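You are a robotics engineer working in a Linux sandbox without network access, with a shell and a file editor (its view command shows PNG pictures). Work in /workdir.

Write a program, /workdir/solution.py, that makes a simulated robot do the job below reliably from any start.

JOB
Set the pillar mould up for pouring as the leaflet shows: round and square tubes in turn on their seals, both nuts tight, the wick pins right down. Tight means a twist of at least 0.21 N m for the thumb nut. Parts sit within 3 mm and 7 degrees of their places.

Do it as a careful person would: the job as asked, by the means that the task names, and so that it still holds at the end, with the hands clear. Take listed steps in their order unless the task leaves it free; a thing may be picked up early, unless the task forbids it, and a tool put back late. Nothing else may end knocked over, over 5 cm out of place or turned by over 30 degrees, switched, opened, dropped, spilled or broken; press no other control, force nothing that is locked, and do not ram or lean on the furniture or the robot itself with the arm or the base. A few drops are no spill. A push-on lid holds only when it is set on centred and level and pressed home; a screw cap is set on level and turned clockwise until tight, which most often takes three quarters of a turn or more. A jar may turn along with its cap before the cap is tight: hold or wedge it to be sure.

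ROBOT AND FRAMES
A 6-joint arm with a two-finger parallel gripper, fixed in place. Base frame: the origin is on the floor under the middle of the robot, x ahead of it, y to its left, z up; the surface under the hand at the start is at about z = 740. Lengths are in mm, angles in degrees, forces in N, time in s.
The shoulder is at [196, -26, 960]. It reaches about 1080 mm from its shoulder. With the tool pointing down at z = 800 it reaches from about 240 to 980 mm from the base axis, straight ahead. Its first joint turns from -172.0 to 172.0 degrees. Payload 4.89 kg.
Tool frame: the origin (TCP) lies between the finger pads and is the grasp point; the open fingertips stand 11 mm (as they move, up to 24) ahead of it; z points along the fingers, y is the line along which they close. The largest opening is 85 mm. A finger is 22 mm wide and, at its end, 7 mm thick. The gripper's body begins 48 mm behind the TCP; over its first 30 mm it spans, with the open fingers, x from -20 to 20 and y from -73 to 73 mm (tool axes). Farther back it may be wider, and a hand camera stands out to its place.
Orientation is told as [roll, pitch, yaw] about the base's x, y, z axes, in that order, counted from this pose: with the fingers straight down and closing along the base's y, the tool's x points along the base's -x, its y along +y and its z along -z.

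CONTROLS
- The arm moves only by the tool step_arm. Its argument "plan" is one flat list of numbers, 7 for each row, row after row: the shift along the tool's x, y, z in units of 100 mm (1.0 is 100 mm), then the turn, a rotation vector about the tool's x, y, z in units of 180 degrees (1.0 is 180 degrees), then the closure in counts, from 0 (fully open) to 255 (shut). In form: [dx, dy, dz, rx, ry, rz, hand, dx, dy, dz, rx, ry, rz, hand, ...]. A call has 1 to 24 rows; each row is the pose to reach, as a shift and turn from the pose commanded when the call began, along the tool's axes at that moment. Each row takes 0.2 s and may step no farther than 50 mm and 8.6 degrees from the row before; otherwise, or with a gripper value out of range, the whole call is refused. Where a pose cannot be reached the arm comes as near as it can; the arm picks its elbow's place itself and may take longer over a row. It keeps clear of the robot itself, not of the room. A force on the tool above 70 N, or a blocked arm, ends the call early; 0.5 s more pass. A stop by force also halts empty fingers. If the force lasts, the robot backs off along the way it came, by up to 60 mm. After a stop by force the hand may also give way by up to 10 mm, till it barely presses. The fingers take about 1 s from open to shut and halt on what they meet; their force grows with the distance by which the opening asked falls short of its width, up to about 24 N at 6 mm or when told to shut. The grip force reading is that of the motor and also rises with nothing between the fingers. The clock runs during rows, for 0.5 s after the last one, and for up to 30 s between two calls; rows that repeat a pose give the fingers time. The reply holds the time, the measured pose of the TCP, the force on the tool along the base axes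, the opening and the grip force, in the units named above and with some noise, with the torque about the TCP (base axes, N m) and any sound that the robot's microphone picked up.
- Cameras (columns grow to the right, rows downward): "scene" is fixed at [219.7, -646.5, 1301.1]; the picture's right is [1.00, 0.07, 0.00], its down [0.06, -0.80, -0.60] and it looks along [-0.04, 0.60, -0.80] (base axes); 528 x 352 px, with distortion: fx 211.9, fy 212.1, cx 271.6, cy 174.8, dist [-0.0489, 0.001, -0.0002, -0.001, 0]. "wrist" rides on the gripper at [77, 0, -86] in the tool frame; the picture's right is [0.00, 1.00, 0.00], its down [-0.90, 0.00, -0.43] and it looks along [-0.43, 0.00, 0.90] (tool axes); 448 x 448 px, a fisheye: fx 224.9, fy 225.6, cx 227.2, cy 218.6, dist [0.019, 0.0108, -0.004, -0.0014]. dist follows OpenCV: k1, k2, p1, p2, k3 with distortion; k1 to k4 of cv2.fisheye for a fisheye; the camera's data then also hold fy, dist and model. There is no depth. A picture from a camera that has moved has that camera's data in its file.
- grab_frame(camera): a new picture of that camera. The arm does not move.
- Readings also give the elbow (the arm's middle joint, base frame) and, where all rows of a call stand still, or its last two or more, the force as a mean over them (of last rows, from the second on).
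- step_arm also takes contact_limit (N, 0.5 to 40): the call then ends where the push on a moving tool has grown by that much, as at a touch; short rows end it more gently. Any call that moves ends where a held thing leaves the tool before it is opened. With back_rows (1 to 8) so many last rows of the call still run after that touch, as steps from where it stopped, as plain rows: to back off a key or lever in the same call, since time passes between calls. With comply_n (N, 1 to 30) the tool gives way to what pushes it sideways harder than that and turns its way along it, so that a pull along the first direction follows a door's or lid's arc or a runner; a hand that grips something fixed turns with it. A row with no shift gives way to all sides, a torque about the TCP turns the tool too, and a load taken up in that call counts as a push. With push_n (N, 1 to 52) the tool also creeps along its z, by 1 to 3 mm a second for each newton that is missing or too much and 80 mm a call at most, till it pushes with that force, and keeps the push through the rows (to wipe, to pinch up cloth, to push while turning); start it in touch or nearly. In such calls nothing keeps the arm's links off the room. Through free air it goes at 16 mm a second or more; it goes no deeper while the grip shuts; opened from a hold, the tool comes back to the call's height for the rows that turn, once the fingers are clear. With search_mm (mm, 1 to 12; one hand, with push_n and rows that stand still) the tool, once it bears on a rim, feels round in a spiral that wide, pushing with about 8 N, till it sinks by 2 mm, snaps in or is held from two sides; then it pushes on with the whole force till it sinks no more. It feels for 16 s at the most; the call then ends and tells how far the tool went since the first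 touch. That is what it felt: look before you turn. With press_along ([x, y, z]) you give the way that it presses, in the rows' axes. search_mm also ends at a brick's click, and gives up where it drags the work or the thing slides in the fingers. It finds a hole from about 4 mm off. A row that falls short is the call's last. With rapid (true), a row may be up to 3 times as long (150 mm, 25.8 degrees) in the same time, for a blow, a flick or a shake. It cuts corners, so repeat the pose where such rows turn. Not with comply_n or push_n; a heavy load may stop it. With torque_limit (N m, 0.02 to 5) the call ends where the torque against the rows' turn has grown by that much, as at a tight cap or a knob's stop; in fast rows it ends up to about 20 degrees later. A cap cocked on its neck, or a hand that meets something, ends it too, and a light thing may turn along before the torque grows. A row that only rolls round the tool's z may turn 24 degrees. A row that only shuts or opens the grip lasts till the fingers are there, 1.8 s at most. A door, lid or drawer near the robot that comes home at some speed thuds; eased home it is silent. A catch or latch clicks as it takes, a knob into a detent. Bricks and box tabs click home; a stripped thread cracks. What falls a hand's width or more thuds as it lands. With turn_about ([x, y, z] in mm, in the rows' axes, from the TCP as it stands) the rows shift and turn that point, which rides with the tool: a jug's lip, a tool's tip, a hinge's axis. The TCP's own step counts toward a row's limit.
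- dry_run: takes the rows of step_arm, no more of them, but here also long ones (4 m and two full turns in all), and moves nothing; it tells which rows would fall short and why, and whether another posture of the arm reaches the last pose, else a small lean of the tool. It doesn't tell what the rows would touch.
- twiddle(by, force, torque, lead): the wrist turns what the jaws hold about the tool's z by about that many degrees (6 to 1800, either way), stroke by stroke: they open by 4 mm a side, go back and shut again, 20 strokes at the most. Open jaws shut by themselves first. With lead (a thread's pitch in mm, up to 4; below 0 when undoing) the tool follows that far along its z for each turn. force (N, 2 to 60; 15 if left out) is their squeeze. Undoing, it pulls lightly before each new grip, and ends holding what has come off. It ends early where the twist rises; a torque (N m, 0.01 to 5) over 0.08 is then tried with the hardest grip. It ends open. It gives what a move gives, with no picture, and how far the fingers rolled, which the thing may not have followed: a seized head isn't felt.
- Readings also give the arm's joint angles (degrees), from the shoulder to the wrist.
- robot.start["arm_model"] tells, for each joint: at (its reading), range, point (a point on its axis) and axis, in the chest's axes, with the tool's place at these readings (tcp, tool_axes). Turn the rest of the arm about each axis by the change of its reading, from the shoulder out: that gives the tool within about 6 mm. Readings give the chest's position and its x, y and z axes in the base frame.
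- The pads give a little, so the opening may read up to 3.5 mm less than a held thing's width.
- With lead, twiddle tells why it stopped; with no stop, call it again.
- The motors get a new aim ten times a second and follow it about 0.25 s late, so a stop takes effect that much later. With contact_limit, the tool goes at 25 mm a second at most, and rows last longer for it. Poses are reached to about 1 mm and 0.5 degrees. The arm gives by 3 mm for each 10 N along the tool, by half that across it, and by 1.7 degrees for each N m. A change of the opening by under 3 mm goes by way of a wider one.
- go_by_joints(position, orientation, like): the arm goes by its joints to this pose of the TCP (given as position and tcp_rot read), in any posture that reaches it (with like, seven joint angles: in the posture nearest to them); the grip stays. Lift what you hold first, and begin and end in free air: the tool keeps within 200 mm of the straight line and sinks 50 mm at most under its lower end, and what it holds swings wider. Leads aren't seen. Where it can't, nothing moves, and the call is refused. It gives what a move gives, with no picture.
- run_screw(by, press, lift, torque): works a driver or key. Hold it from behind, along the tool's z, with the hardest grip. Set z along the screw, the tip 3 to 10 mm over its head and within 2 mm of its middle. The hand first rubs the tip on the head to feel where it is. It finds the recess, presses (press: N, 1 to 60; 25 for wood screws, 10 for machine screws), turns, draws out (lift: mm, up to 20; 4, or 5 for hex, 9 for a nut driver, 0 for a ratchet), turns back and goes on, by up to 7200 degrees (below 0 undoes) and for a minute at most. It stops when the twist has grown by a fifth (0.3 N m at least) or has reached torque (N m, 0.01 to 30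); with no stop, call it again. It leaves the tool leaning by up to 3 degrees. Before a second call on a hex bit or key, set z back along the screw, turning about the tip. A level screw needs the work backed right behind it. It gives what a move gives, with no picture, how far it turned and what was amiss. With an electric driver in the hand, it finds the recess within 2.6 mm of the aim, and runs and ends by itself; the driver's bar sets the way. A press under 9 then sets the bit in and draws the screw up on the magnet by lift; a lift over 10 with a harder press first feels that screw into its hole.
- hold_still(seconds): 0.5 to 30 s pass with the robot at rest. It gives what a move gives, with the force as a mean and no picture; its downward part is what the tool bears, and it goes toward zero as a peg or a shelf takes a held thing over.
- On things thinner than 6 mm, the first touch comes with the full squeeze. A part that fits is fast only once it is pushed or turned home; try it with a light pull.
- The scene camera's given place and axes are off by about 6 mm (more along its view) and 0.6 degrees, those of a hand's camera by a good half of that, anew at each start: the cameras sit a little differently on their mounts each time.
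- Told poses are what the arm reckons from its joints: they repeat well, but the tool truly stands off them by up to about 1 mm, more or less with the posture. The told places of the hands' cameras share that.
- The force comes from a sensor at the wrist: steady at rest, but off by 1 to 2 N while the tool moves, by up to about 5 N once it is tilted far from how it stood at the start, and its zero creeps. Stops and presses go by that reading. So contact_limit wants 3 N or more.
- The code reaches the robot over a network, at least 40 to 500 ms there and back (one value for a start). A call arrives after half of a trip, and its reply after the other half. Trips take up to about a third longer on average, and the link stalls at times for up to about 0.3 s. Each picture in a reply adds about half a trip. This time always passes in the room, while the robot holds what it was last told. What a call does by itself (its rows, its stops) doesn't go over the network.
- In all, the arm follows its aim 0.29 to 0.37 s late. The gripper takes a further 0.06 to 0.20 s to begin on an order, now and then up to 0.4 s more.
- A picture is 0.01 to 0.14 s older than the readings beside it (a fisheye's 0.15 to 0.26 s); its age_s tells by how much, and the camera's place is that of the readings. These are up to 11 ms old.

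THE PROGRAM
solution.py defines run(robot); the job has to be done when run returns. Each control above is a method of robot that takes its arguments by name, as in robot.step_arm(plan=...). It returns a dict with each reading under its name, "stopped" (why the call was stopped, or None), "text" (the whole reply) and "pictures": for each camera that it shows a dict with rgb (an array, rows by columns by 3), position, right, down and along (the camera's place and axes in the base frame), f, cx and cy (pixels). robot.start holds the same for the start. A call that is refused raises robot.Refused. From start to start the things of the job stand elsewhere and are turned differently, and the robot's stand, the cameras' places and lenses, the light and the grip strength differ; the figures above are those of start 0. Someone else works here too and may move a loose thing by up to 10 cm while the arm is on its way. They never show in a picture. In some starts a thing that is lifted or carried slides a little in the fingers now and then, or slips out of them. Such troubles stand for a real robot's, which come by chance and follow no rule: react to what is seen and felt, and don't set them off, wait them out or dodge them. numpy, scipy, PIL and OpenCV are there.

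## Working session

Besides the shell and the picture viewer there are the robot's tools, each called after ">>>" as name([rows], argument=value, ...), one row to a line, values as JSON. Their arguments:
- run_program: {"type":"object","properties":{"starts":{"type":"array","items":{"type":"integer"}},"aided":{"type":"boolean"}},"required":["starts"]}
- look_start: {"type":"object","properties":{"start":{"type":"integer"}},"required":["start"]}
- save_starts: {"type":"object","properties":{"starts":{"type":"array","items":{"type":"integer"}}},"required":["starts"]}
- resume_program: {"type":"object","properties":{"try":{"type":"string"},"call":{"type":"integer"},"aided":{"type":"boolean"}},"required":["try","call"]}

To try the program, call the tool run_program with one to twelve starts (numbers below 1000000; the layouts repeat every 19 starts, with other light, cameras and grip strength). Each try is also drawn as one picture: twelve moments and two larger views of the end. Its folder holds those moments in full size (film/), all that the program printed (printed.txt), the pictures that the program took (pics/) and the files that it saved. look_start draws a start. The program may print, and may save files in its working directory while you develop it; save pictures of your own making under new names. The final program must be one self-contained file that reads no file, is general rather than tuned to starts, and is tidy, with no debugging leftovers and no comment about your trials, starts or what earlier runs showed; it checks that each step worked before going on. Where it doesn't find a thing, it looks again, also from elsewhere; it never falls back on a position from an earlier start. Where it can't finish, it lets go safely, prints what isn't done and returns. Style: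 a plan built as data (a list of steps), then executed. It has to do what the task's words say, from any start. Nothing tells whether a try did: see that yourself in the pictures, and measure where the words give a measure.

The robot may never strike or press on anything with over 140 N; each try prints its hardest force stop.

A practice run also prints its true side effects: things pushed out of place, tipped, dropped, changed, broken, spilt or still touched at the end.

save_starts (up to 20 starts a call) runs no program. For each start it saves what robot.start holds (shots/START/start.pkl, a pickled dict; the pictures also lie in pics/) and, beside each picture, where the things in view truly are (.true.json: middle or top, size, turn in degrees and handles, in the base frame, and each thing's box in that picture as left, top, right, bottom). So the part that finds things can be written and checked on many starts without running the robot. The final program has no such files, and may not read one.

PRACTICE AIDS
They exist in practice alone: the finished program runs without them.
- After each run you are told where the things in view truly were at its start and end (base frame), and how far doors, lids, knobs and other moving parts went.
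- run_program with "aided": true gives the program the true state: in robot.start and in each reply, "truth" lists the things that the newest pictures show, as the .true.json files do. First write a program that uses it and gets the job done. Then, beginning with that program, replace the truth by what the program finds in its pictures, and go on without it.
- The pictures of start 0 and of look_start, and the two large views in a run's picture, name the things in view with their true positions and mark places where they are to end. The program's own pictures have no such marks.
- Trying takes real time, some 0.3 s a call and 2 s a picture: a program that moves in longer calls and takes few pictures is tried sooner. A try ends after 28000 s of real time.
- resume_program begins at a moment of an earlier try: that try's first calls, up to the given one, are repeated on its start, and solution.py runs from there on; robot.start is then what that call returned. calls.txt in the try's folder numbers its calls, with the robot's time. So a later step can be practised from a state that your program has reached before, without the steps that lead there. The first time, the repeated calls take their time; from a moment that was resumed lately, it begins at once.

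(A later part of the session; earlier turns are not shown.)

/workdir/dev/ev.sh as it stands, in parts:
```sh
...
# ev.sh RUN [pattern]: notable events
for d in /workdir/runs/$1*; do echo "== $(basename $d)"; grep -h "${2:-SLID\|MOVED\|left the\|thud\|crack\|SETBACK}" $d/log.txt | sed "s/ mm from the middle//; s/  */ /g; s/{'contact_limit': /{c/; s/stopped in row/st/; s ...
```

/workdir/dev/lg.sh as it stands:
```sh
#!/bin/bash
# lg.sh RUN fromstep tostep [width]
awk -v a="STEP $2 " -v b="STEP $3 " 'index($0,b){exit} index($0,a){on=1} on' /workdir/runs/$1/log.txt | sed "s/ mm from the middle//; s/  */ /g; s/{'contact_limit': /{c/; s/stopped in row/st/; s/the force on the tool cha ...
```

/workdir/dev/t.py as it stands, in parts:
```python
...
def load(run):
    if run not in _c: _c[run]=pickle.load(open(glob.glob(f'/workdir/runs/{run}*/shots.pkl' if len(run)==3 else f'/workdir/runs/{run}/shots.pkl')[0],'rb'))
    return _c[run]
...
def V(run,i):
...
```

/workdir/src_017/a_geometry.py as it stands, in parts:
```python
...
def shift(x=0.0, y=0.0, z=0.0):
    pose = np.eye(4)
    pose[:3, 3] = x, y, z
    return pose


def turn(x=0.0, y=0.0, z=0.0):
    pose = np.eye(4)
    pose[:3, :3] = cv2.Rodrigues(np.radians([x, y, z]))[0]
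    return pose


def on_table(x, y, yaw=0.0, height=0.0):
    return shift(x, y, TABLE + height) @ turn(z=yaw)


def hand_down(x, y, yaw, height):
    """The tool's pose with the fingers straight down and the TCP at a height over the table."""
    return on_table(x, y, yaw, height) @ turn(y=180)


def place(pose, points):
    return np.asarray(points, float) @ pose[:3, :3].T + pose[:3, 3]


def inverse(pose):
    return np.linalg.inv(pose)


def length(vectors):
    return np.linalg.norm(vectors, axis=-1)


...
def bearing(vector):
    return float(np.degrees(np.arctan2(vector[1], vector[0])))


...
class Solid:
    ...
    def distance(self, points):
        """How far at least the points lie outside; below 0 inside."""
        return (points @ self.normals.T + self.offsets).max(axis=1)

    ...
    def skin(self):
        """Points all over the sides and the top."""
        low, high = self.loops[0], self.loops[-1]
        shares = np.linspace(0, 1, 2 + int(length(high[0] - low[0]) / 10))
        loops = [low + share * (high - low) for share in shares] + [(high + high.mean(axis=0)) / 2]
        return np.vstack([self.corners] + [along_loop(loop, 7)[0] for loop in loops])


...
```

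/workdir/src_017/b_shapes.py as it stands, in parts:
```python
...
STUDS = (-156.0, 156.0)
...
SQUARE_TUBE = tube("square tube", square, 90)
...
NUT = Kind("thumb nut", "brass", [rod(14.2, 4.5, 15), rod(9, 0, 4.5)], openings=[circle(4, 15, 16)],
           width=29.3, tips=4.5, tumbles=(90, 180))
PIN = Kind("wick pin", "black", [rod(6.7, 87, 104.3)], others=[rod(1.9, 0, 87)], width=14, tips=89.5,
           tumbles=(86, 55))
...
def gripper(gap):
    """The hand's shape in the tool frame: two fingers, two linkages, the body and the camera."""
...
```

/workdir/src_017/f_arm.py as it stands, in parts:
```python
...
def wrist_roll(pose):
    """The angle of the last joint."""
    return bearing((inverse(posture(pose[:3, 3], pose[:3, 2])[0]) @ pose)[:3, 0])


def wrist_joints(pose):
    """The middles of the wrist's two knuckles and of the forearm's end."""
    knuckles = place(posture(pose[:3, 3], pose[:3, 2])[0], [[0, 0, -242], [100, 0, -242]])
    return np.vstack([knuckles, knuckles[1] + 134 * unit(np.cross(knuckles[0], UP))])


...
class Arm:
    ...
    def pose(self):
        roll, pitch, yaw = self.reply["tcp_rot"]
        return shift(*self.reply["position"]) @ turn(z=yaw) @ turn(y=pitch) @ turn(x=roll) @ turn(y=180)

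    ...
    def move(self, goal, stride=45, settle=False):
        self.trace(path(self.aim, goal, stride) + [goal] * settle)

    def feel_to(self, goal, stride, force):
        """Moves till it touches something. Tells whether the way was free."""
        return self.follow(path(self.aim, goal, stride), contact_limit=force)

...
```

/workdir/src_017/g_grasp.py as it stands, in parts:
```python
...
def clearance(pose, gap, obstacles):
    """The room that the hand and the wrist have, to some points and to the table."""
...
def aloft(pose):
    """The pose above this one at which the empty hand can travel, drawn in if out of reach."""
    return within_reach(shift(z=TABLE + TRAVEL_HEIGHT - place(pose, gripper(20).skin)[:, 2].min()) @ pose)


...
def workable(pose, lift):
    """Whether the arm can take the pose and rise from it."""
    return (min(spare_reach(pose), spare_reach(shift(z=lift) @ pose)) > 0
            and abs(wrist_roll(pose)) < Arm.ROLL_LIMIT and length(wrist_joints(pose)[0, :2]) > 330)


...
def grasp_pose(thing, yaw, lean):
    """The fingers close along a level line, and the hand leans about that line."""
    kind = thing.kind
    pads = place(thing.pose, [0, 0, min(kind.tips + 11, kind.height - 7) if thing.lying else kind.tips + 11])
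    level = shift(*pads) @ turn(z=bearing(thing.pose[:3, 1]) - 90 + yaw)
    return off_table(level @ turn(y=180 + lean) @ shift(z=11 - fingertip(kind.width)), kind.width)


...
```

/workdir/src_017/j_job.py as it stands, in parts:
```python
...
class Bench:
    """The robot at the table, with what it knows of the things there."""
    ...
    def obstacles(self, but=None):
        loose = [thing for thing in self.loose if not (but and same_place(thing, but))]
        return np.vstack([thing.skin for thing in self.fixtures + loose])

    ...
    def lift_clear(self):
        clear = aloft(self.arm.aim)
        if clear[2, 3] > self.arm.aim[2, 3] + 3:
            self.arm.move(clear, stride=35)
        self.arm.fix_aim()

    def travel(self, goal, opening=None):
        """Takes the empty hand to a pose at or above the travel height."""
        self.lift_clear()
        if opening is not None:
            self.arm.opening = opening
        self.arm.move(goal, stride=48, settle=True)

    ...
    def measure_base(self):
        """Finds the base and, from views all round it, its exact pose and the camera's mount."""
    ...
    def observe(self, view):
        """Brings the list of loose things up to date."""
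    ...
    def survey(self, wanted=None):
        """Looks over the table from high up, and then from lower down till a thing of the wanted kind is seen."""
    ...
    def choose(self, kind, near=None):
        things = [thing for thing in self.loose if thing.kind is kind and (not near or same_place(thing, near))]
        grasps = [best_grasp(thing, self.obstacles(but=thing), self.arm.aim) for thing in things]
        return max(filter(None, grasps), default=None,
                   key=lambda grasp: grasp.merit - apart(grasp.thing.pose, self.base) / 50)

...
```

View /workdir/v/a.png

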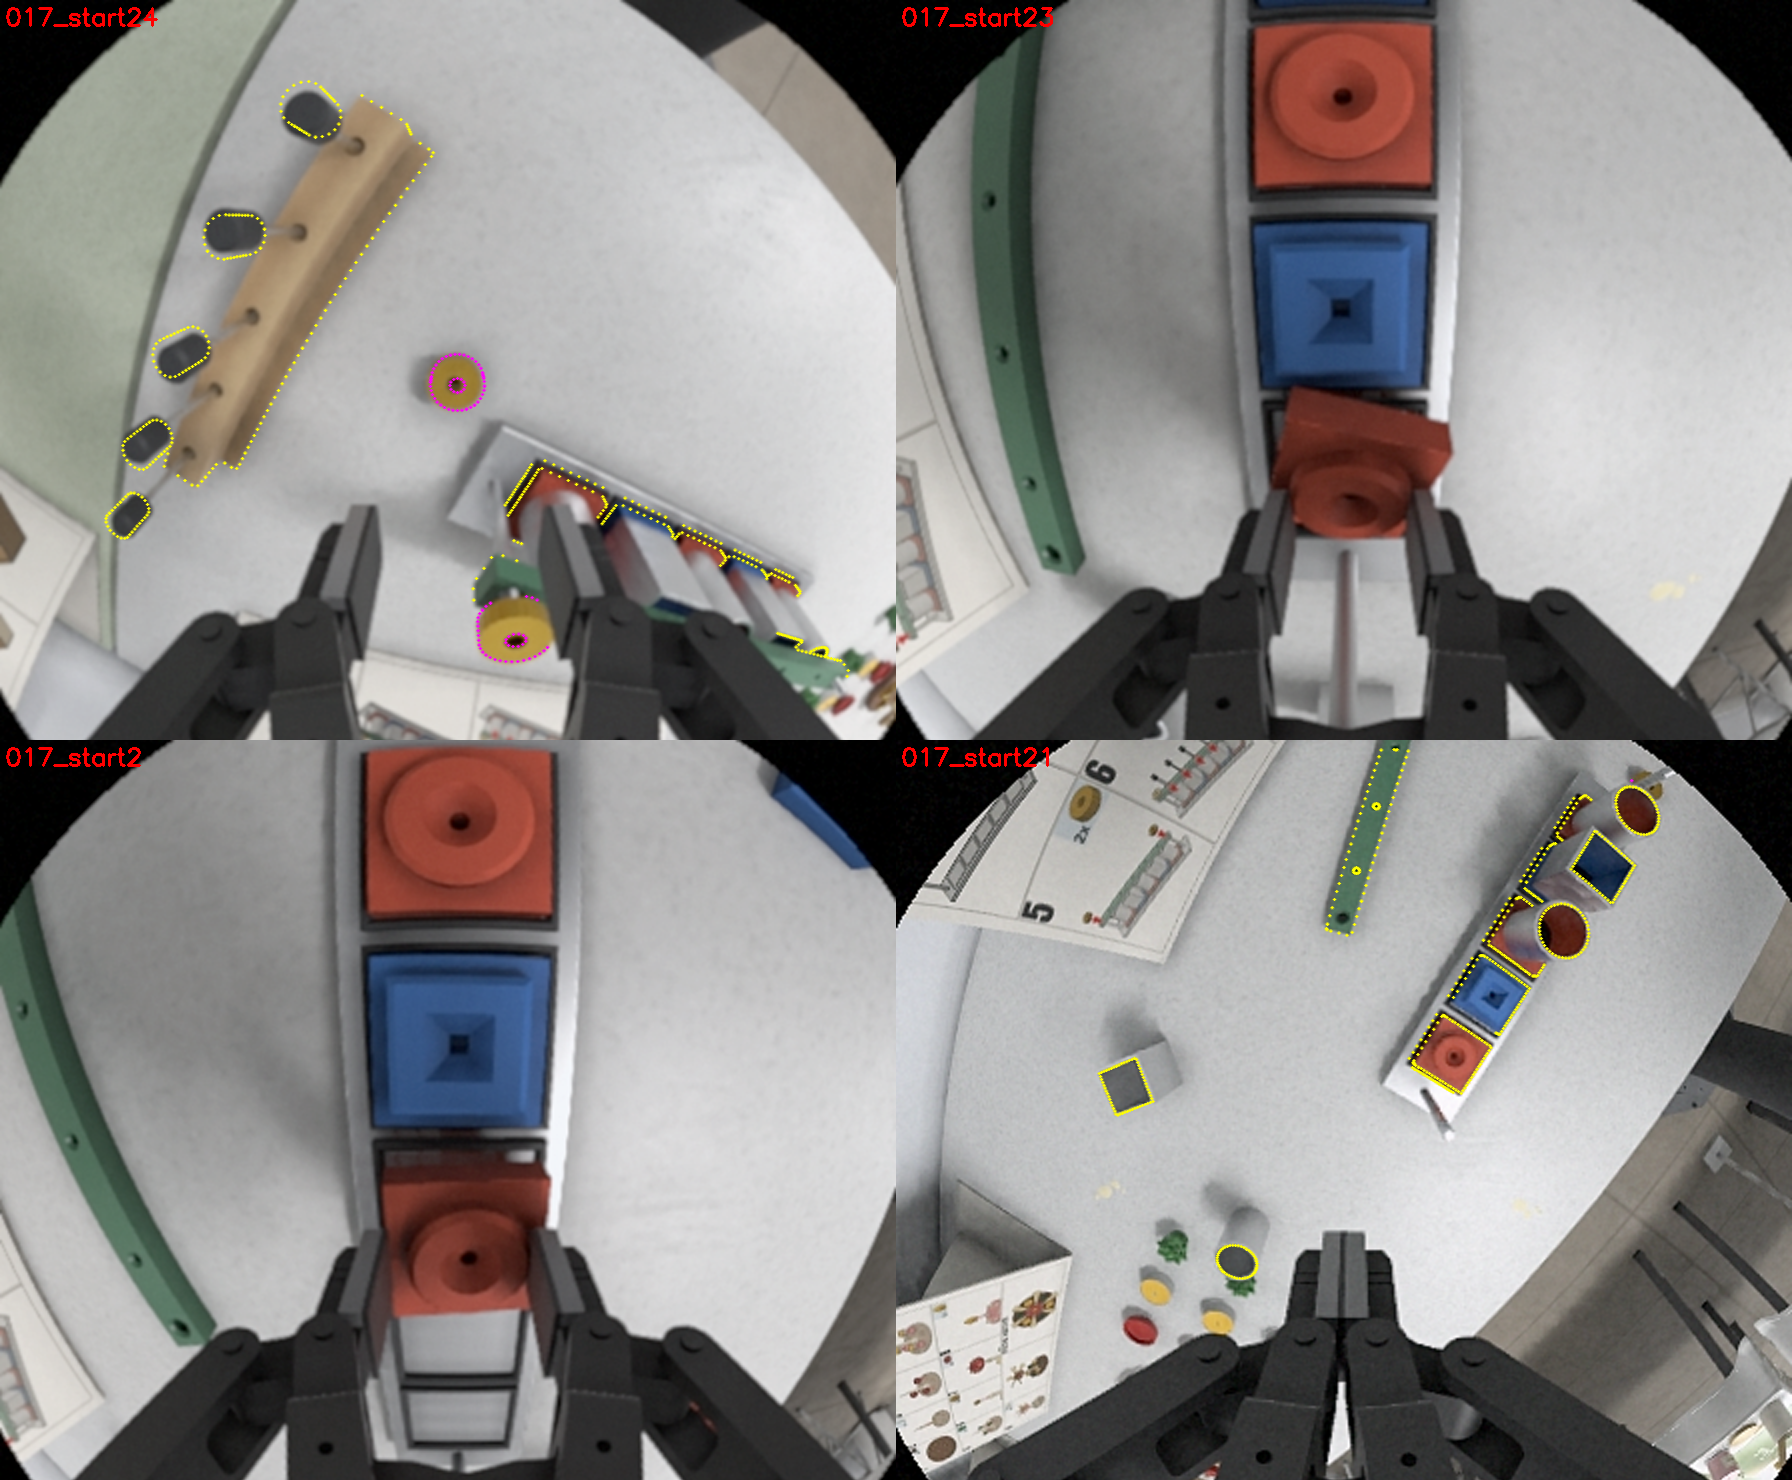

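```bash
cd /workdir; dev/lg.sh 017_start24 14 15 200 | head -12; cat > /tmp/t1.py <<'EOF'
exec(open('/workdir/dev/t.py').read())
v=V('017_start24',64); b=v.b; b.observe(v)
g=b.choose(NUT); print(g.opening,g.merit,g.pose)
for dz in (0,10,17,20,25,40,60):
    P=shift(z=dz)@g.pose; H=gripper(g.opening); o=place(inverse(P),b.obstacles(but=g.thing))
    print(dz,[round(s.distance(o).min()) for s in H.solids+H.others])
P=shift(z=784.5-g.pose[2,3])@g.pose
for t in b.mould:
    o=place(inverse(P),t.skin); d=np.min([s.distance(o) for s in H.solids+H.others],axis=0); 
    if d.min()<30: print(t.kind.name,d.min(),o[d.argmin()],t.skin[d.argmin()]-P[:3,3])
v=V('017_start21',49); b=v.b
t=[t for t in b.loose if t.kind is SQUARE_TUBE][0]
for l in (-38,-46): print([(o.kind.name[:9],round(clearance(grasp_pose(t,0,l),50,o.skin))) for o in b.fixtures+b.loose if o is not t and clearance(grasp_pose(t,0,l),50,o.skin)<20], place(inverse(b.base),wrist_joints(grasp_pose(t,0,l))))
import json
for s in range(19):
    T={}
    for f in glob.glob(f'/workdir/shots/{s}/pics/*.true.json'):
        d=json.load(open(f)); d=d['things'] if isinstance(d,dict) and 'things' in d else d
        for t in d: T[t['name'],tuple(t.get('centre',()))]=t
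    B=[t for t in T.values() if t['name']=='mould base'][0]; B=on_table(*B['centre'][:2],B['yaw'])
    if B[:2,1]@B[:2,3]>0: B=B@turn(z=180)
    print(s,[(np.round(place(inverse(B),t['centre'])[:2]).tolist(),round((t.get('yaw',0)-bearing(B[:3,0])+45)%90-45)) for t in T.values() if 'leaflet' in t['name'] and length(place(inverse(B),t['centre']))<500])
EOF
python3 /tmp/t1.py
```

```text
 395.9 STEP 14 put the nuts on call 240 real 608
 401.1 v64 observe 0 0 0 0 0 1 1 5
 401.1 grasp thumb nut [ 368.4 -452.8 0. 0. ] lean 0 roll -55 open 45 merit -0.0 
 404.6 #246 {c7} [368.3, -452.8, 784.5] F [-1.1, 0.4, 0.6] T [-0.03, -0.16, 0.05] gap 45.2 j6 -54.9 st 7: force
 406.7 SETBACK the fingers met something on their way to the thumb nut v64 1.00/0.97 [368.3, -452.8, 784.5]
 409.2 STEP 14 put the nuts on call 248 real 628
 410.5 v65 observe 0 0 0 0 0 1 1 5
 410.5 grasp thumb nut [ 368.2 -452.8 0. 0. ] lean 0 roll -55 open 45 merit -0.0 
 414.1 #253 {c7} [368.4, -453.0, 784.5] F [0.4, 0.9, 1.7] T [-0.09, -0.04, 0.03] gap 45.2 j6 -54.9 st 7: force
 416.1 SETBACK the fingers met something on their way to the thumb nut v65 1.00/0.97 [368.4, -453.0, 784.5]
 418.6 STEP 14 put the nuts on call 255 real 642
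 419.9 v66 observe 0 0 0 0 0 1 1 5
45 -0.0010522701287028014 [[  -0.97    0.26    0.    368.4 ]
 [   0.26    0.97   -0.   -452.8 ]
 [  -0.      0.     -1.    768.13]
 [   0.      0.      0.      1.  ]]
0 [13, 37, 27, 22, 27, 13, 12]
10 [13, 37, 27, 22, 27, 16, 12]
17 [13, 37, 27, 22, 27, 18, 12]
20 [13, 37, 27, 23, 27, 18, 12]
25 [18, 37, 27, 24, 27, 20, 12]
40 [32, 38, 28, 28, 27, 24, 18]
60 [36, 38, 31, 34, 27, 38, 38]
mould base 12.878331067579666 [-23.88  26.25  31.5 ] [ 29.86  19.17 -31.5 ]
clamp bar 21.81249493436419 [-47.13  16.85 -61.5 ] [49.89  4.08 61.5 ]
thumb nut 17.370408271574334 [-47.97  18.62 -83.5 ] [51.16  5.57 83.5 ]
[('room left', 1)] [[ 144.77 -108.61  253.58]
 [ 120.81  -29.77  196.91]
 [   1.15  -90.09  196.91]]
[('mould bas', 4), ('room left', -1)] [[126.13 -90.12 229.93]
 [105.6  -18.84 162.86]
 [-14.6  -78.07 162.86]]
0 []
1 []
2 []
3 []
4 []
5 []
6 []
7 []
8 []
9 []
10 []
11 []
12 []
13 []
14 []
15 []
16 []
17 []
18 []
```

```bash
cd /workdir; grep "784\.[0-9]\]" runs/017_start24/log.txt | sed 's/  */ /g' | cut -c1-330; ls runs/017_start24/film
```

```text
 404.6 #246 {'contact_limit': 7} [368.3, -452.8, 784.5] F [-1.1, 0.4, 0.6] T [-0.03, -0.16, 0.05] gap 45.2 j6 -54.9 stopped in row 7: the force on the tool changed by as much as was asked; the commanded pose now lies on the row's line, as far along as the tool got
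 406.7 SETBACK the fingers met something on their way to the thumb nut v64 1.00/0.97 [368.3, -452.8, 784.5]
 414.1 #253 {'contact_limit': 7} [368.4, -453.0, 784.5] F [0.4, 0.9, 1.7] T [-0.09, -0.04, 0.03] gap 45.2 j6 -54.9 stopped in row 7: the force on the tool changed by as much as was asked; the commanded pose now lies on the row's line, as far along as the tool got
 416.1 SETBACK the fingers met something on their way to the thumb nut v65 1.00/0.97 [368.4, -453.0, 784.5]
 423.5 #260 {'contact_limit': 7} [367.7, -452.5, 784.6] F [-0.6, -0.2, 0.8] T [0.05, -0.09, 0.03] gap 45.2 j6 -54.9 stopped in row 7: the force on the tool changed by as much as was asked; the commanded pose now lies on the row's line, as far along as the tool got
 425.7 SETBACK the fingers met something on their way to the thumb nut v66 1.00/0.97 [367.7, -452.5, 784.6]
 433.1 #267 {'contact_limit': 7} [368.4, -453.0, 784.6] F [-1.1, 1.3, 1.7] T [-0.15, -0.17, 0.03] gap 45.2 j6 -54.8 stopped in row 7: the force on the tool changed by as much as was asked; the commanded pose now lies on the row's line, as far along as the tool got
 435.2 SETBACK the fingers met something on their way to the thumb nut v67 1.00/0.97 [368.4, -453.0, 784.6]
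 442.6 #274 {'contact_limit': 7} [368.9, -453.2, 784.5] F [-0.8, 0.7, 1.2] T [-0.08, -0.11, 0.04] gap 45.2 j6 -54.8 stopped in row 7: the force on the tool changed by as much as was asked; the commanded pose now lies on the row's line, as far along as the tool got
 444.7 SETBACK the fingers met something on their way to the thumb nut v68 1.00/0.97 [368.9, -453.2, 784.5]
 452.0 #281 {'contact_limit': 7} [368.3, -453.1, 784.5] F [-0.9, 0.7, 1.2] T [-0.08, -0.13, 0.03] gap 45.2 j6 -54.9 stopped in row 7: the force on the tool changed by as much as was asked; the commanded pose now lies on the row's line, as far along as the tool got
 454.1 SETBACK the fingers met something on their way to the thumb nut v69 1.00/0.97 [368.3, -453.1, 784.5]
 461.5 #288 {'contact_limit': 7} [368.8, -452.9, 784.6] F [-0.8, 0.9, 1.1] T [-0.1, -0.12, 0.03] gap 45.2 j6 -54.8 stopped in row 7: the force on the tool changed by as much as was asked; the commanded pose now lies on the row's line, as far along as the tool got
 463.6 SETBACK the fingers met something on their way to the thumb nut v70 1.00/0.97 [368.8, -452.9, 784.6]
00_0s.png
01_24s.png
02_46s.png
03_70s.png
04_97s.png
05_128s.png
06_161s.png
07_204s.png
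08_255s.png
09_317s.png
10_377s.png
11_466s.png
```

View /workdir/runs/017_start24/film.png

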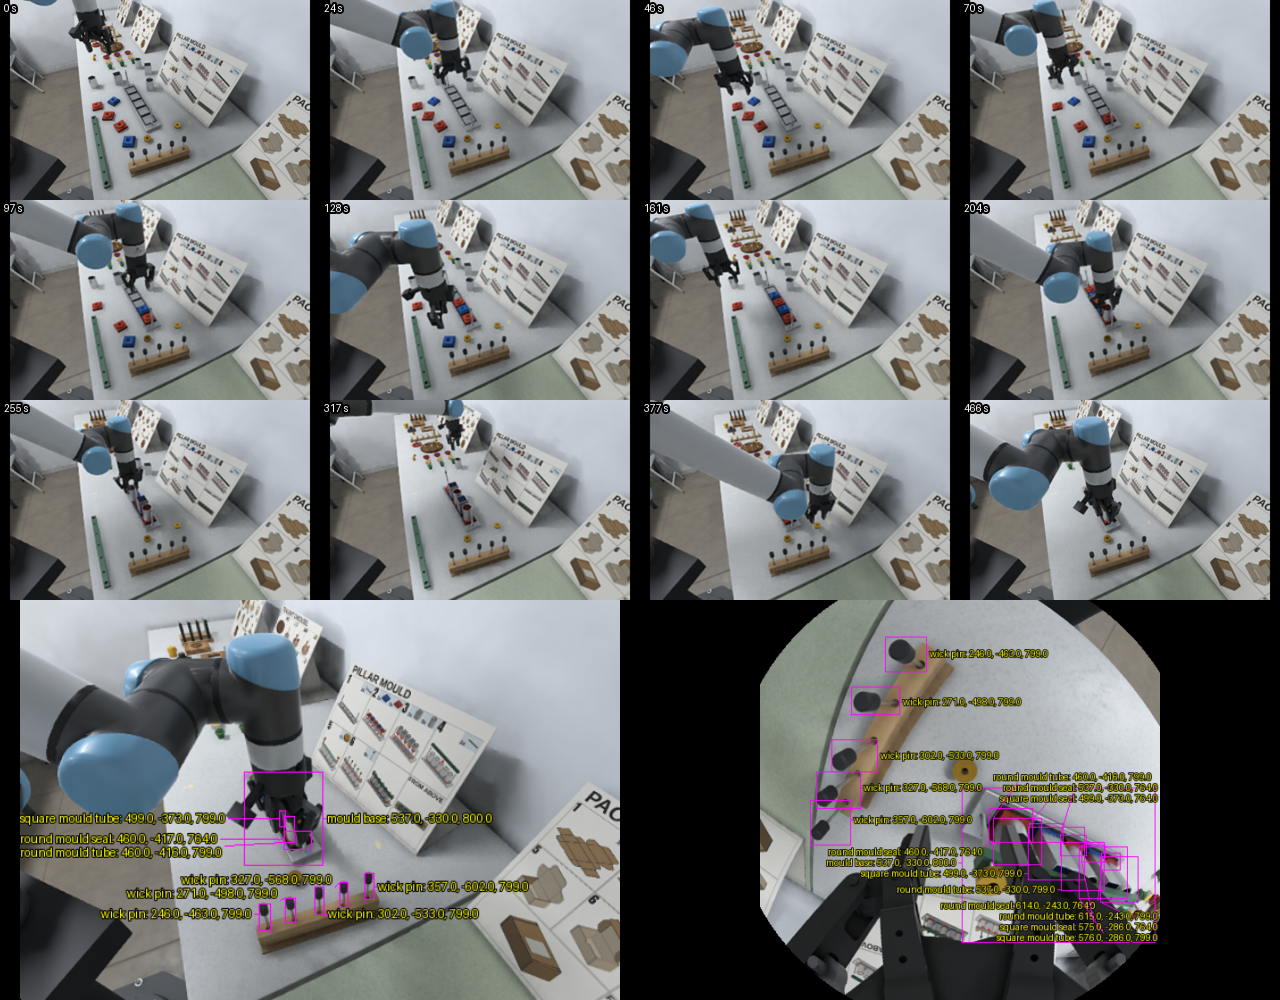

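```bash
cd /workdir && cat > dev/x_probe.py <<'EOF'

def experiment(robot):
    b = Bench(robot); b.measure_base(); b.survey(); arm = b.arm
    loose = np.vstack([t.skin for t in b.loose])
    s = max(STUDS, key=lambda x: length(loose[loose[:, 2] > 745][:, :2] - place(b.base, [x, -80, 0])[:2]).min())
    stud = place(b.base, [s, 0, 120]); out = []
    for x, y in [(-28, 0), (-38, 0), (-46, 0), (-54, 0), (-30, 20), (-40, 20), (-50, 20), (-28, 40), (-38, 38), (-28, 60), (0, 74), (0, 82), (38, 38),
                 (36, 0), (50, 0), (65, 0), (80, 0), (95, 0), (106, 0), (116, 0), (126, 0), (80, 24), (80, 34), (80, -34), (80, 46), (100, 24), (116, 24), (116, -24)]:
        opts = []
        for yaw in range(0, 360, 10):
            P = hand_down(*stud[:2], yaw, 27) @ shift(-x, -y)
            o = b.obstacles(); o = o[(length(o[:, :2] - stud[:2]) > 6)]
            if workable(P, 120): opts.append((min(clearance(P, 45, o), 30) - abs(wrist_roll(P) - wrist_roll(arm.aim)) / 100, P))
        room, P = max(opts, key=lambda o: o[0])
        b.travel(aloft(P), 45); arm.move(shift(z=62) @ P, stride=20)
        free = arm.feel_to(P, 4, 4)
        out.append('%s %s z%.0f r%.0f' % ((x, y), 'free' if free else 'HIT', place(inverse(arm.pose), stud)[2], room))
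    b.lift_clear(); print('; '.join(out))
EOF
python3 dev/build.py extra=dev/x_probe.py; cat > /tmp/t1.py <<'EOF'
exec(open('/workdir/dev/t.py').read())
v=V('017_start24',64); b=v.b; b.observe(v)
g=b.choose(NUT); P=shift(z=784.5-g.pose[2,3])@g.pose
for t in b.loose:
    if t.kind is PIN: print(place(inverse(P)@t.pose,[0,0,104.3]))
print(place(inverse(b.base),wrist_joints(P)))
EOF
python3 /tmp/t1.py
```

```text
1601 lines
[ -26.94 -148.95  -66.1 ]
[   9.24 -122.19  -66.1 ]
[ 45.42 -95.43 -66.1 ]
[ 81.59 -68.66 -66.1 ]
[117.77 -41.9  -66.1 ]
[[-204.15   44.62  286.5 ]
 [-156.7   132.64  286.5 ]
 [-288.94  154.3   286.5 ]]
```

>>> run_program(starts=[2], aided=true)

```text
start 2: the program ran to its end; ended at 313 s after 147 calls; force stops 0; side effects: none; picture: runs/018_start2/film.png
truly, at the start (base frame, mm): mould base middle [722.0, -310.0, 800.0], turned -134.0 degrees; round mould seal middle [716.0, -102.0, 750.0], turned -140.0 degrees; round mould tube middle [881.0, -56.0, 772.0], turned 30.0 degrees; wick pin middle [466.0, -506.0, 799.0], turned -133.0 degrees; square mould seal middle [695.0, -183.0, 750.0], turned -118.0 degrees; square mould tube middle [809.0, -88.0, 772.0], turned -140.0 degrees; wick pin middle [496.0, -537.0, 799.0], turned -133.0 degrees; round mould seal middle [561.0, -275.0, 750.0], turned 139.0 degrees; round mould tube middle [1025.0, -103.0, 772.0], turned -123.0 degrees; wick pin middle [531.0, -568.0, 799.0], turned -133.0 degrees; square mould seal middle [504.0, -333.0, 750.0], turned 114.0 degrees; square mould tube middle [1057.0, -279.0, 772.0], turned -89.0 degrees; wick pin middle [562.0, -599.0, 799.0], turned -133.0 degrees; round mould seal middle [639.0, -238.0, 750.0], turned -121.0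 degrees; round mould tube middle [947.0, -148.0, 772.0], turned 112.0 degrees; wick pin middle [596.0, -628.0, 799.0], turned -133.0 degrees
truly, at the end (base frame, mm): mould base middle [722.0, -310.0, 800.0], turned -134.0 degrees; round mould seal middle [716.0, -102.0, 750.0], turned -140.0 degrees; round mould tube middle [881.0, -56.0, 772.0], turned 30.0 degrees; wick pin middle [466.0, -506.0, 799.0], turned -133.0 degrees; square mould seal middle [695.0, -183.0, 750.0], turned -118.0 degrees; square mould tube middle [809.0, -88.0, 772.0], turned -140.0 degrees; wick pin middle [496.0, -537.0, 799.0], turned -133.0 degrees; round mould seal middle [561.0, -275.0, 750.0], turned 139.0 degrees; round mould tube middle [1025.0, -103.0, 772.0], turned -123.0 degrees; wick pin middle [531.0, -568.0, 799.0], turned -133.0 degrees; square mould seal middle [504.0, -333.0, 750.0], turned 114.0 degrees; square mould tube middle [1057.0, -279.0, 772.0], turned -89.0 degrees; wick pin middle [562.0, -599.0, 799.0], turned -133.0 degrees; round mould seal middle [639.0, -238.0, 750.0], turned -121.0 degrees; round mould tube middle [947.0, -148.0, 772.0], turned 112.0 degrees; wick pin middle [596.0, -628.0, 799.0], turned -133.0 degrees
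(-28, 0) HIT z-83 r-1; (-38, 0) HIT z-83 r9; (-46, 0) HIT z-83 r17; (-54, 0) HIT z-83 r20; (-30, 20) free z-93 r5; (-40, 20) free z-93 r10; (-50, 20) free z-93 r13; (-28, 40) free z-93 r3; (-38, 38) HIT z-84 r8; (-28, 60) HIT z-84 r3; (0, 74) free z-93 r15; (0, 82) free z-93 r15; (38, 38) free z-93 r12; (36, 0) free z-93 r9; (50, 0) free z-93 r18; (65, 0) HIT z-91 r19; (80, 0) HIT z-84 r29; (95, 0) free z-93 r30; (106, 0) free z-93 r30; (116, 0) free z-93 r30; (126, 0) free z-93 r30; (80, 24) free z-93 r30; (80, 34) free z-93 r30; (80, -34) free z-93 r25; (80, 46) free z-93 r30; (100, 24) free z-93 r30; (116, 24) free z-93 r30; (116, -24) free z-94 r30
sim 313 real 236 calls 147 views 11
```

```bash
cd /workdir && grep "contact_limit" runs/018_start2/log.txt | sed "s/  */ /g; s/{'contact_limit': 4}//; s/the force on the tool changed.*//" | cut -c1-150 | head -18; grep "base \[" runs/018_start2/log.txt
```

```text
 51.4 #29  [849.0, -175.9, 777.0] F [-0.3, 0.1, 0.9] T [0.02, 0.0, 0.01] gap 44.5 j6 107.8 stopped in row 16: 
 60.9 #34  [860.1, -172.9, 777.0] F [-0.2, -0.4, 0.5] T [0.07, -0.03, 0.02] gap 44.5 j6 118.4 stopped in row 16: 
 70.2 #39  [866.0, -168.0, 777.0] F [-0.1, 0.3, 0.8] T [-0.01, 0.0, 0.0] gap 44.5 j6 118.8 stopped in row 15: 
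 79.7 #44  [877.4, -170.3, 777.1] F [-0.3, 0.6, 1.0] T [-0.09, -0.03, 0.01] gap 44.5 j6 129.0 stopped in row 15: 
 89.6 #49  [828.6, -161.2, 766.8] F [0.0, 0.1, 0.4] T [-0.02, -0.01, 0.02] gap 44.5 j6 98.1 
 98.3 #53  [825.2, -153.1, 767.2] F [-0.4, 0.1, 0.3] T [-0.02, -0.07, 0.01] gap 44.5 j6 88.6 
 107.8 #57  [871.1, -161.6, 766.8] F [0.0, -0.4, 0.1] T [0.06, -0.02, 0.0] gap 44.5 j6 139.3 
 116.7 #61  [858.8, -157.7, 766.8] F [-0.3, 0.0, 0.5] T [0.0, -0.05, 0.0] gap 44.5 j6 159.1 
 131.2 #66  [826.0, -251.0, 775.8] F [-0.2, 0.4, 0.9] T [0.01, 0.0, 0.0] gap 44.5 j6 -67.8 stopped in row 16: 
 141.2 #71  [813.3, -261.7, 775.8] F [-0.3, -0.1, 0.8] T [0.04, 0.0, 0.02] gap 44.5 j6 -39.0 stopped in row 16: 
 153.6 #76  [878.5, -141.1, 766.6] F [-0.5, 0.2, 0.3] T [-0.02, -0.07, 0.02] gap 44.5 j6 -159.1 
 162.1 #80  [883.5, -134.8, 767.3] F [-0.1, 0.2, 0.4] T [-0.02, -0.02, 0.02] gap 44.5 j6 -158.6 
 172.6 #84  [884.5, -193.3, 767.6] F [0.0, -0.1, 0.0] T [0.02, -0.01, 0.04] gap 44.5 j6 -72.4 
 181.3 #88  [853.2, -169.7, 767.1] F [0.0, 0.1, 0.1] T [0.0, -0.02, 0.01] gap 44.5 j6 -71.7 
 190.0 #92  [869.1, -165.2, 767.0] F [-0.3, 0.0, 0.3] T [0.0, -0.04, 0.01] gap 44.5 j6 -61.0 
 198.9 #96  [891.6, -175.1, 768.6] F [-0.2, -0.1, 0.7] T [0.0, 0.01, 0.0] gap 44.5 j6 -41.1 stopped in row 16: 
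 210.1 #101  [891.4, -249.3, 775.6] F [-0.8, -0.5, 0.5] T [0.09, -0.08, 0.03] gap 44.5 j6 14.4 stopped in row 16: 
 219.5 #106  [903.2, -258.8, 767.0] F [0.2, -0.2, 0.2] T [0.05, 0.05, 0.01] gap 44.5 j6 14.2 
```

```bash
cd /workdir && python3 - <<'EOF'
import re
s=open('dev/x_probe.py').read()
s=re.sub(r'for x, y in \[.*?\]:', 'for x, y in [(-60, 0), (-68, 0), (-78, 0), (-90, 0), (-105, 0), (-50, 16), (-50, -16), (-50, -22), (-62, 20), (-28, -24), (0, 60), (0, 66), (0, 54), (20, 56), (28, 0), (80, 14)]:', s, flags=re.S)
open('dev/x_probe.py','w').write(s)
EOF
python3 dev/build.py extra=dev/x_probe.py; python3 - <<'EOF'
import json,glob
n={}
for f in glob.glob('/workdir/shots/*/pics/*.true.json')[:6]:
    d=json.load(open(f)); d=d['things'] if isinstance(d,dict) and 'things' in d else d
    for t in d: n[t['name']]=1
print(list(n))
EOF
grep -l -i leaflet dev/*.py /tmp/*.py
```

```text
1600 lines
['mould base', 'round mould seal', 'round mould tube', 'wick pin', 'square mould seal', 'square mould tube']
dev/tf.py
/tmp/e1.py
```

>>> run_program(starts=[2], aided=true)

```text
start 2: the program ran to its end; ended at 176 s after 82 calls; force stops 1, the hardest at 70 N; side effects: gang base is still touched; picture: runs/019_start2/film.png
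truly, at the start (base frame, mm): mould base middle [722.0, -310.0, 800.0], turned -134.0 degrees; round mould seal middle [716.0, -102.0, 750.0], turned -140.0 degrees; round mould tube middle [881.0, -56.0, 772.0], turned 30.0 degrees; wick pin middle [466.0, -506.0, 799.0], turned -133.0 degrees; square mould seal middle [695.0, -183.0, 750.0], turned -118.0 degrees; square mould tube middle [809.0, -88.0, 772.0], turned -140.0 degrees; wick pin middle [496.0, -537.0, 799.0], turned -133.0 degrees; round mould seal middle [561.0, -275.0, 750.0], turned 139.0 degrees; round mould tube middle [1025.0, -103.0, 772.0], turned -123.0 degrees; wick pin middle [531.0, -568.0, 799.0], turned -133.0 degrees; square mould seal middle [504.0, -333.0, 750.0], turned 114.0 degrees; square mould tube middle [1057.0, -279.0, 772.0], turned -89.0 degrees; wick pin middle [562.0, -599.0, 799.0], turned -133.0 degrees; round mould seal middle [639.0, -238.0, 750.0], turned -121.0 degrees; round mould tube middle [947.0, -148.0, 772.0], turned 112.0 degrees; wick pin middle [596.0, -628.0, 799.0], turned -133.0 degrees
truly, at the end (base frame, mm): mould base middle [722.0, -310.0, 800.0], turned -134.0 degrees; round mould seal middle [716.0, -102.0, 750.0], turned -140.0 degrees; round mould tube middle [881.0, -56.0, 772.0], turned 30.0 degrees; wick pin middle [466.0, -506.0, 799.0], turned -133.0 degrees; square mould seal middle [695.0, -183.0, 750.0], turned -118.0 degrees; square mould tube middle [809.0, -88.0, 772.0], turned -140.0 degrees; wick pin middle [496.0, -537.0, 799.0], turned -133.0 degrees; round mould seal middle [561.0, -275.0, 750.0], turned 139.0 degrees; round mould tube middle [1025.0, -103.0, 772.0], turned -123.0 degrees; wick pin middle [531.0, -568.0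, 799.0], turned -133.0 degrees; square mould seal middle [504.0, -333.0, 750.0], turned 114.0 degrees; square mould tube middle [1057.0, -279.0, 772.0], turned -89.0 degrees; wick pin middle [562.0, -599.0, 799.0], turned -133.0 degrees; round mould seal middle [639.0, -238.0, 750.0], turned -121.0 degrees; round mould tube middle [947.0, -148.0, 772.0], turned 112.0 degrees; wick pin middle [596.0, -628.0, 799.0], turned -133.0 degrees
Traceback (most recent call last):
  File "solution.py", line 1581, in run
    try: (globals().get('experiment') or _run)(r)
         ~~~~~~~~~~~~~~~~~~~~~~~~~~~~~~~~~~~~~^^^
  File "solution.py", line 1597, in experiment
    b.travel(aloft(P), 45); arm.move(shift(z=62) @ P, stride=20)
                            ~~~~~~~~^^^^^^^^^^^^^^^^^^^^^^^^^^^^
  File "solution.py", line 833, in move
    self.trace(path(self.aim, goal, stride) + [goal] * settle)
    ~~~~~~~~~~^^^^^^^^^^^^^^^^^^^^^^^^^^^^^^^^^^^^^^^^^^^^^^^^
  File "solution.py", line 830, in trace
    raise Setback(self.reply["stopped"] or "the arm fell short of its goal")
<run_path>.Setback: stopped in row 4: the force on the tool passed its limit at 70 N (the readings are from after the stop); the commanded pose is now the measured one

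sim 176 real 164 calls 82 views 11
```

```bash
cd /workdir && grep "#" runs/019_start2/log.txt | sed "s/  */ /g; s/{'contact_limit': 4}//; s/the force on the tool .*//" | cut -c1-150; grep "base" runs/019_start2/log.txt
```

```text
 50.9 #29  [882.5, -167.9, 766.9] F [0.2, -0.3, 0.6] T [0.07, 0.05, 0.01] gap 44.5 j6 129.0 
 59.6 #33  [894.6, -174.8, 766.9] F [-0.1, 0.0, 0.5] T [0.02, -0.02, 0.03] gap 44.5 j6 138.9 
 75.7 #38  [880.5, -257.3, 766.9] F [0.1, 0.2, 0.6] T [-0.02, 0.02, 0.02] gap 44.5 j6 -156.4 
 84.2 #42  [888.8, -266.7, 767.0] F [-0.1, -0.2, 0.1] T [0.04, -0.04, 0.03] gap 44.5 j6 -156.8 
 93.0 #46  [866.8, -296.0, 767.2] F [-0.2, 0.1, 0.5] T [-0.02, -0.03, 0.0] gap 44.5 j6 -139.1 
 105.9 #50  [806.4, -151.2, 776.8] F [-0.3, 0.8, 0.9] T [-0.11, -0.06, 0.03] gap 44.5 j6 58.2 stopped in row 16: 
 116.7 #55  [879.3, -177.7, 777.0] F [0.2, 0.3, 1.0] T [-0.05, 0.05, 0.03] gap 44.5 j6 118.3 stopped in row 16: 
 126.2 #60  [879.9, -173.1, 766.7] F [-0.1, -0.3, 0.5] T [0.06, 0.0, 0.03] gap 44.5 j6 108.9 
 135.6 #64  [888.2, -167.3, 766.8] F [0.0, -0.1, 0.4] T [0.04, 0.0, 0.02] gap 44.5 j6 149.6 
 144.7 #68  [867.6, -197.6, 766.6] F [-0.1, 0.2, 0.3] T [-0.03, -0.01, 0.0] gap 44.5 j6 117.1 
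 160.6 #73  [869.7, -151.2, 815.8] F [0.0, 1.2, 0.7] T [-0.09, 0.01, -0.03] gap 44.5 j6 -159.7 stopped in row 6: 
 167.7 #78  [873.6, -146.8, 799.5] F [-0.2, 0.2, 0.2] T [-0.01, -0.03, 0.0] gap 44.5 j6 -159.5 stopped in row 10: 
 174.1 #82 {} [865.7, -155.7, 835.3] F [0.2, -0.1, 0.2] T [0.01, 0.0, 0.03] gap 44.5 j6 -160.2 stops so far: 1, the hardest at 70 N | stopped in row 4
```

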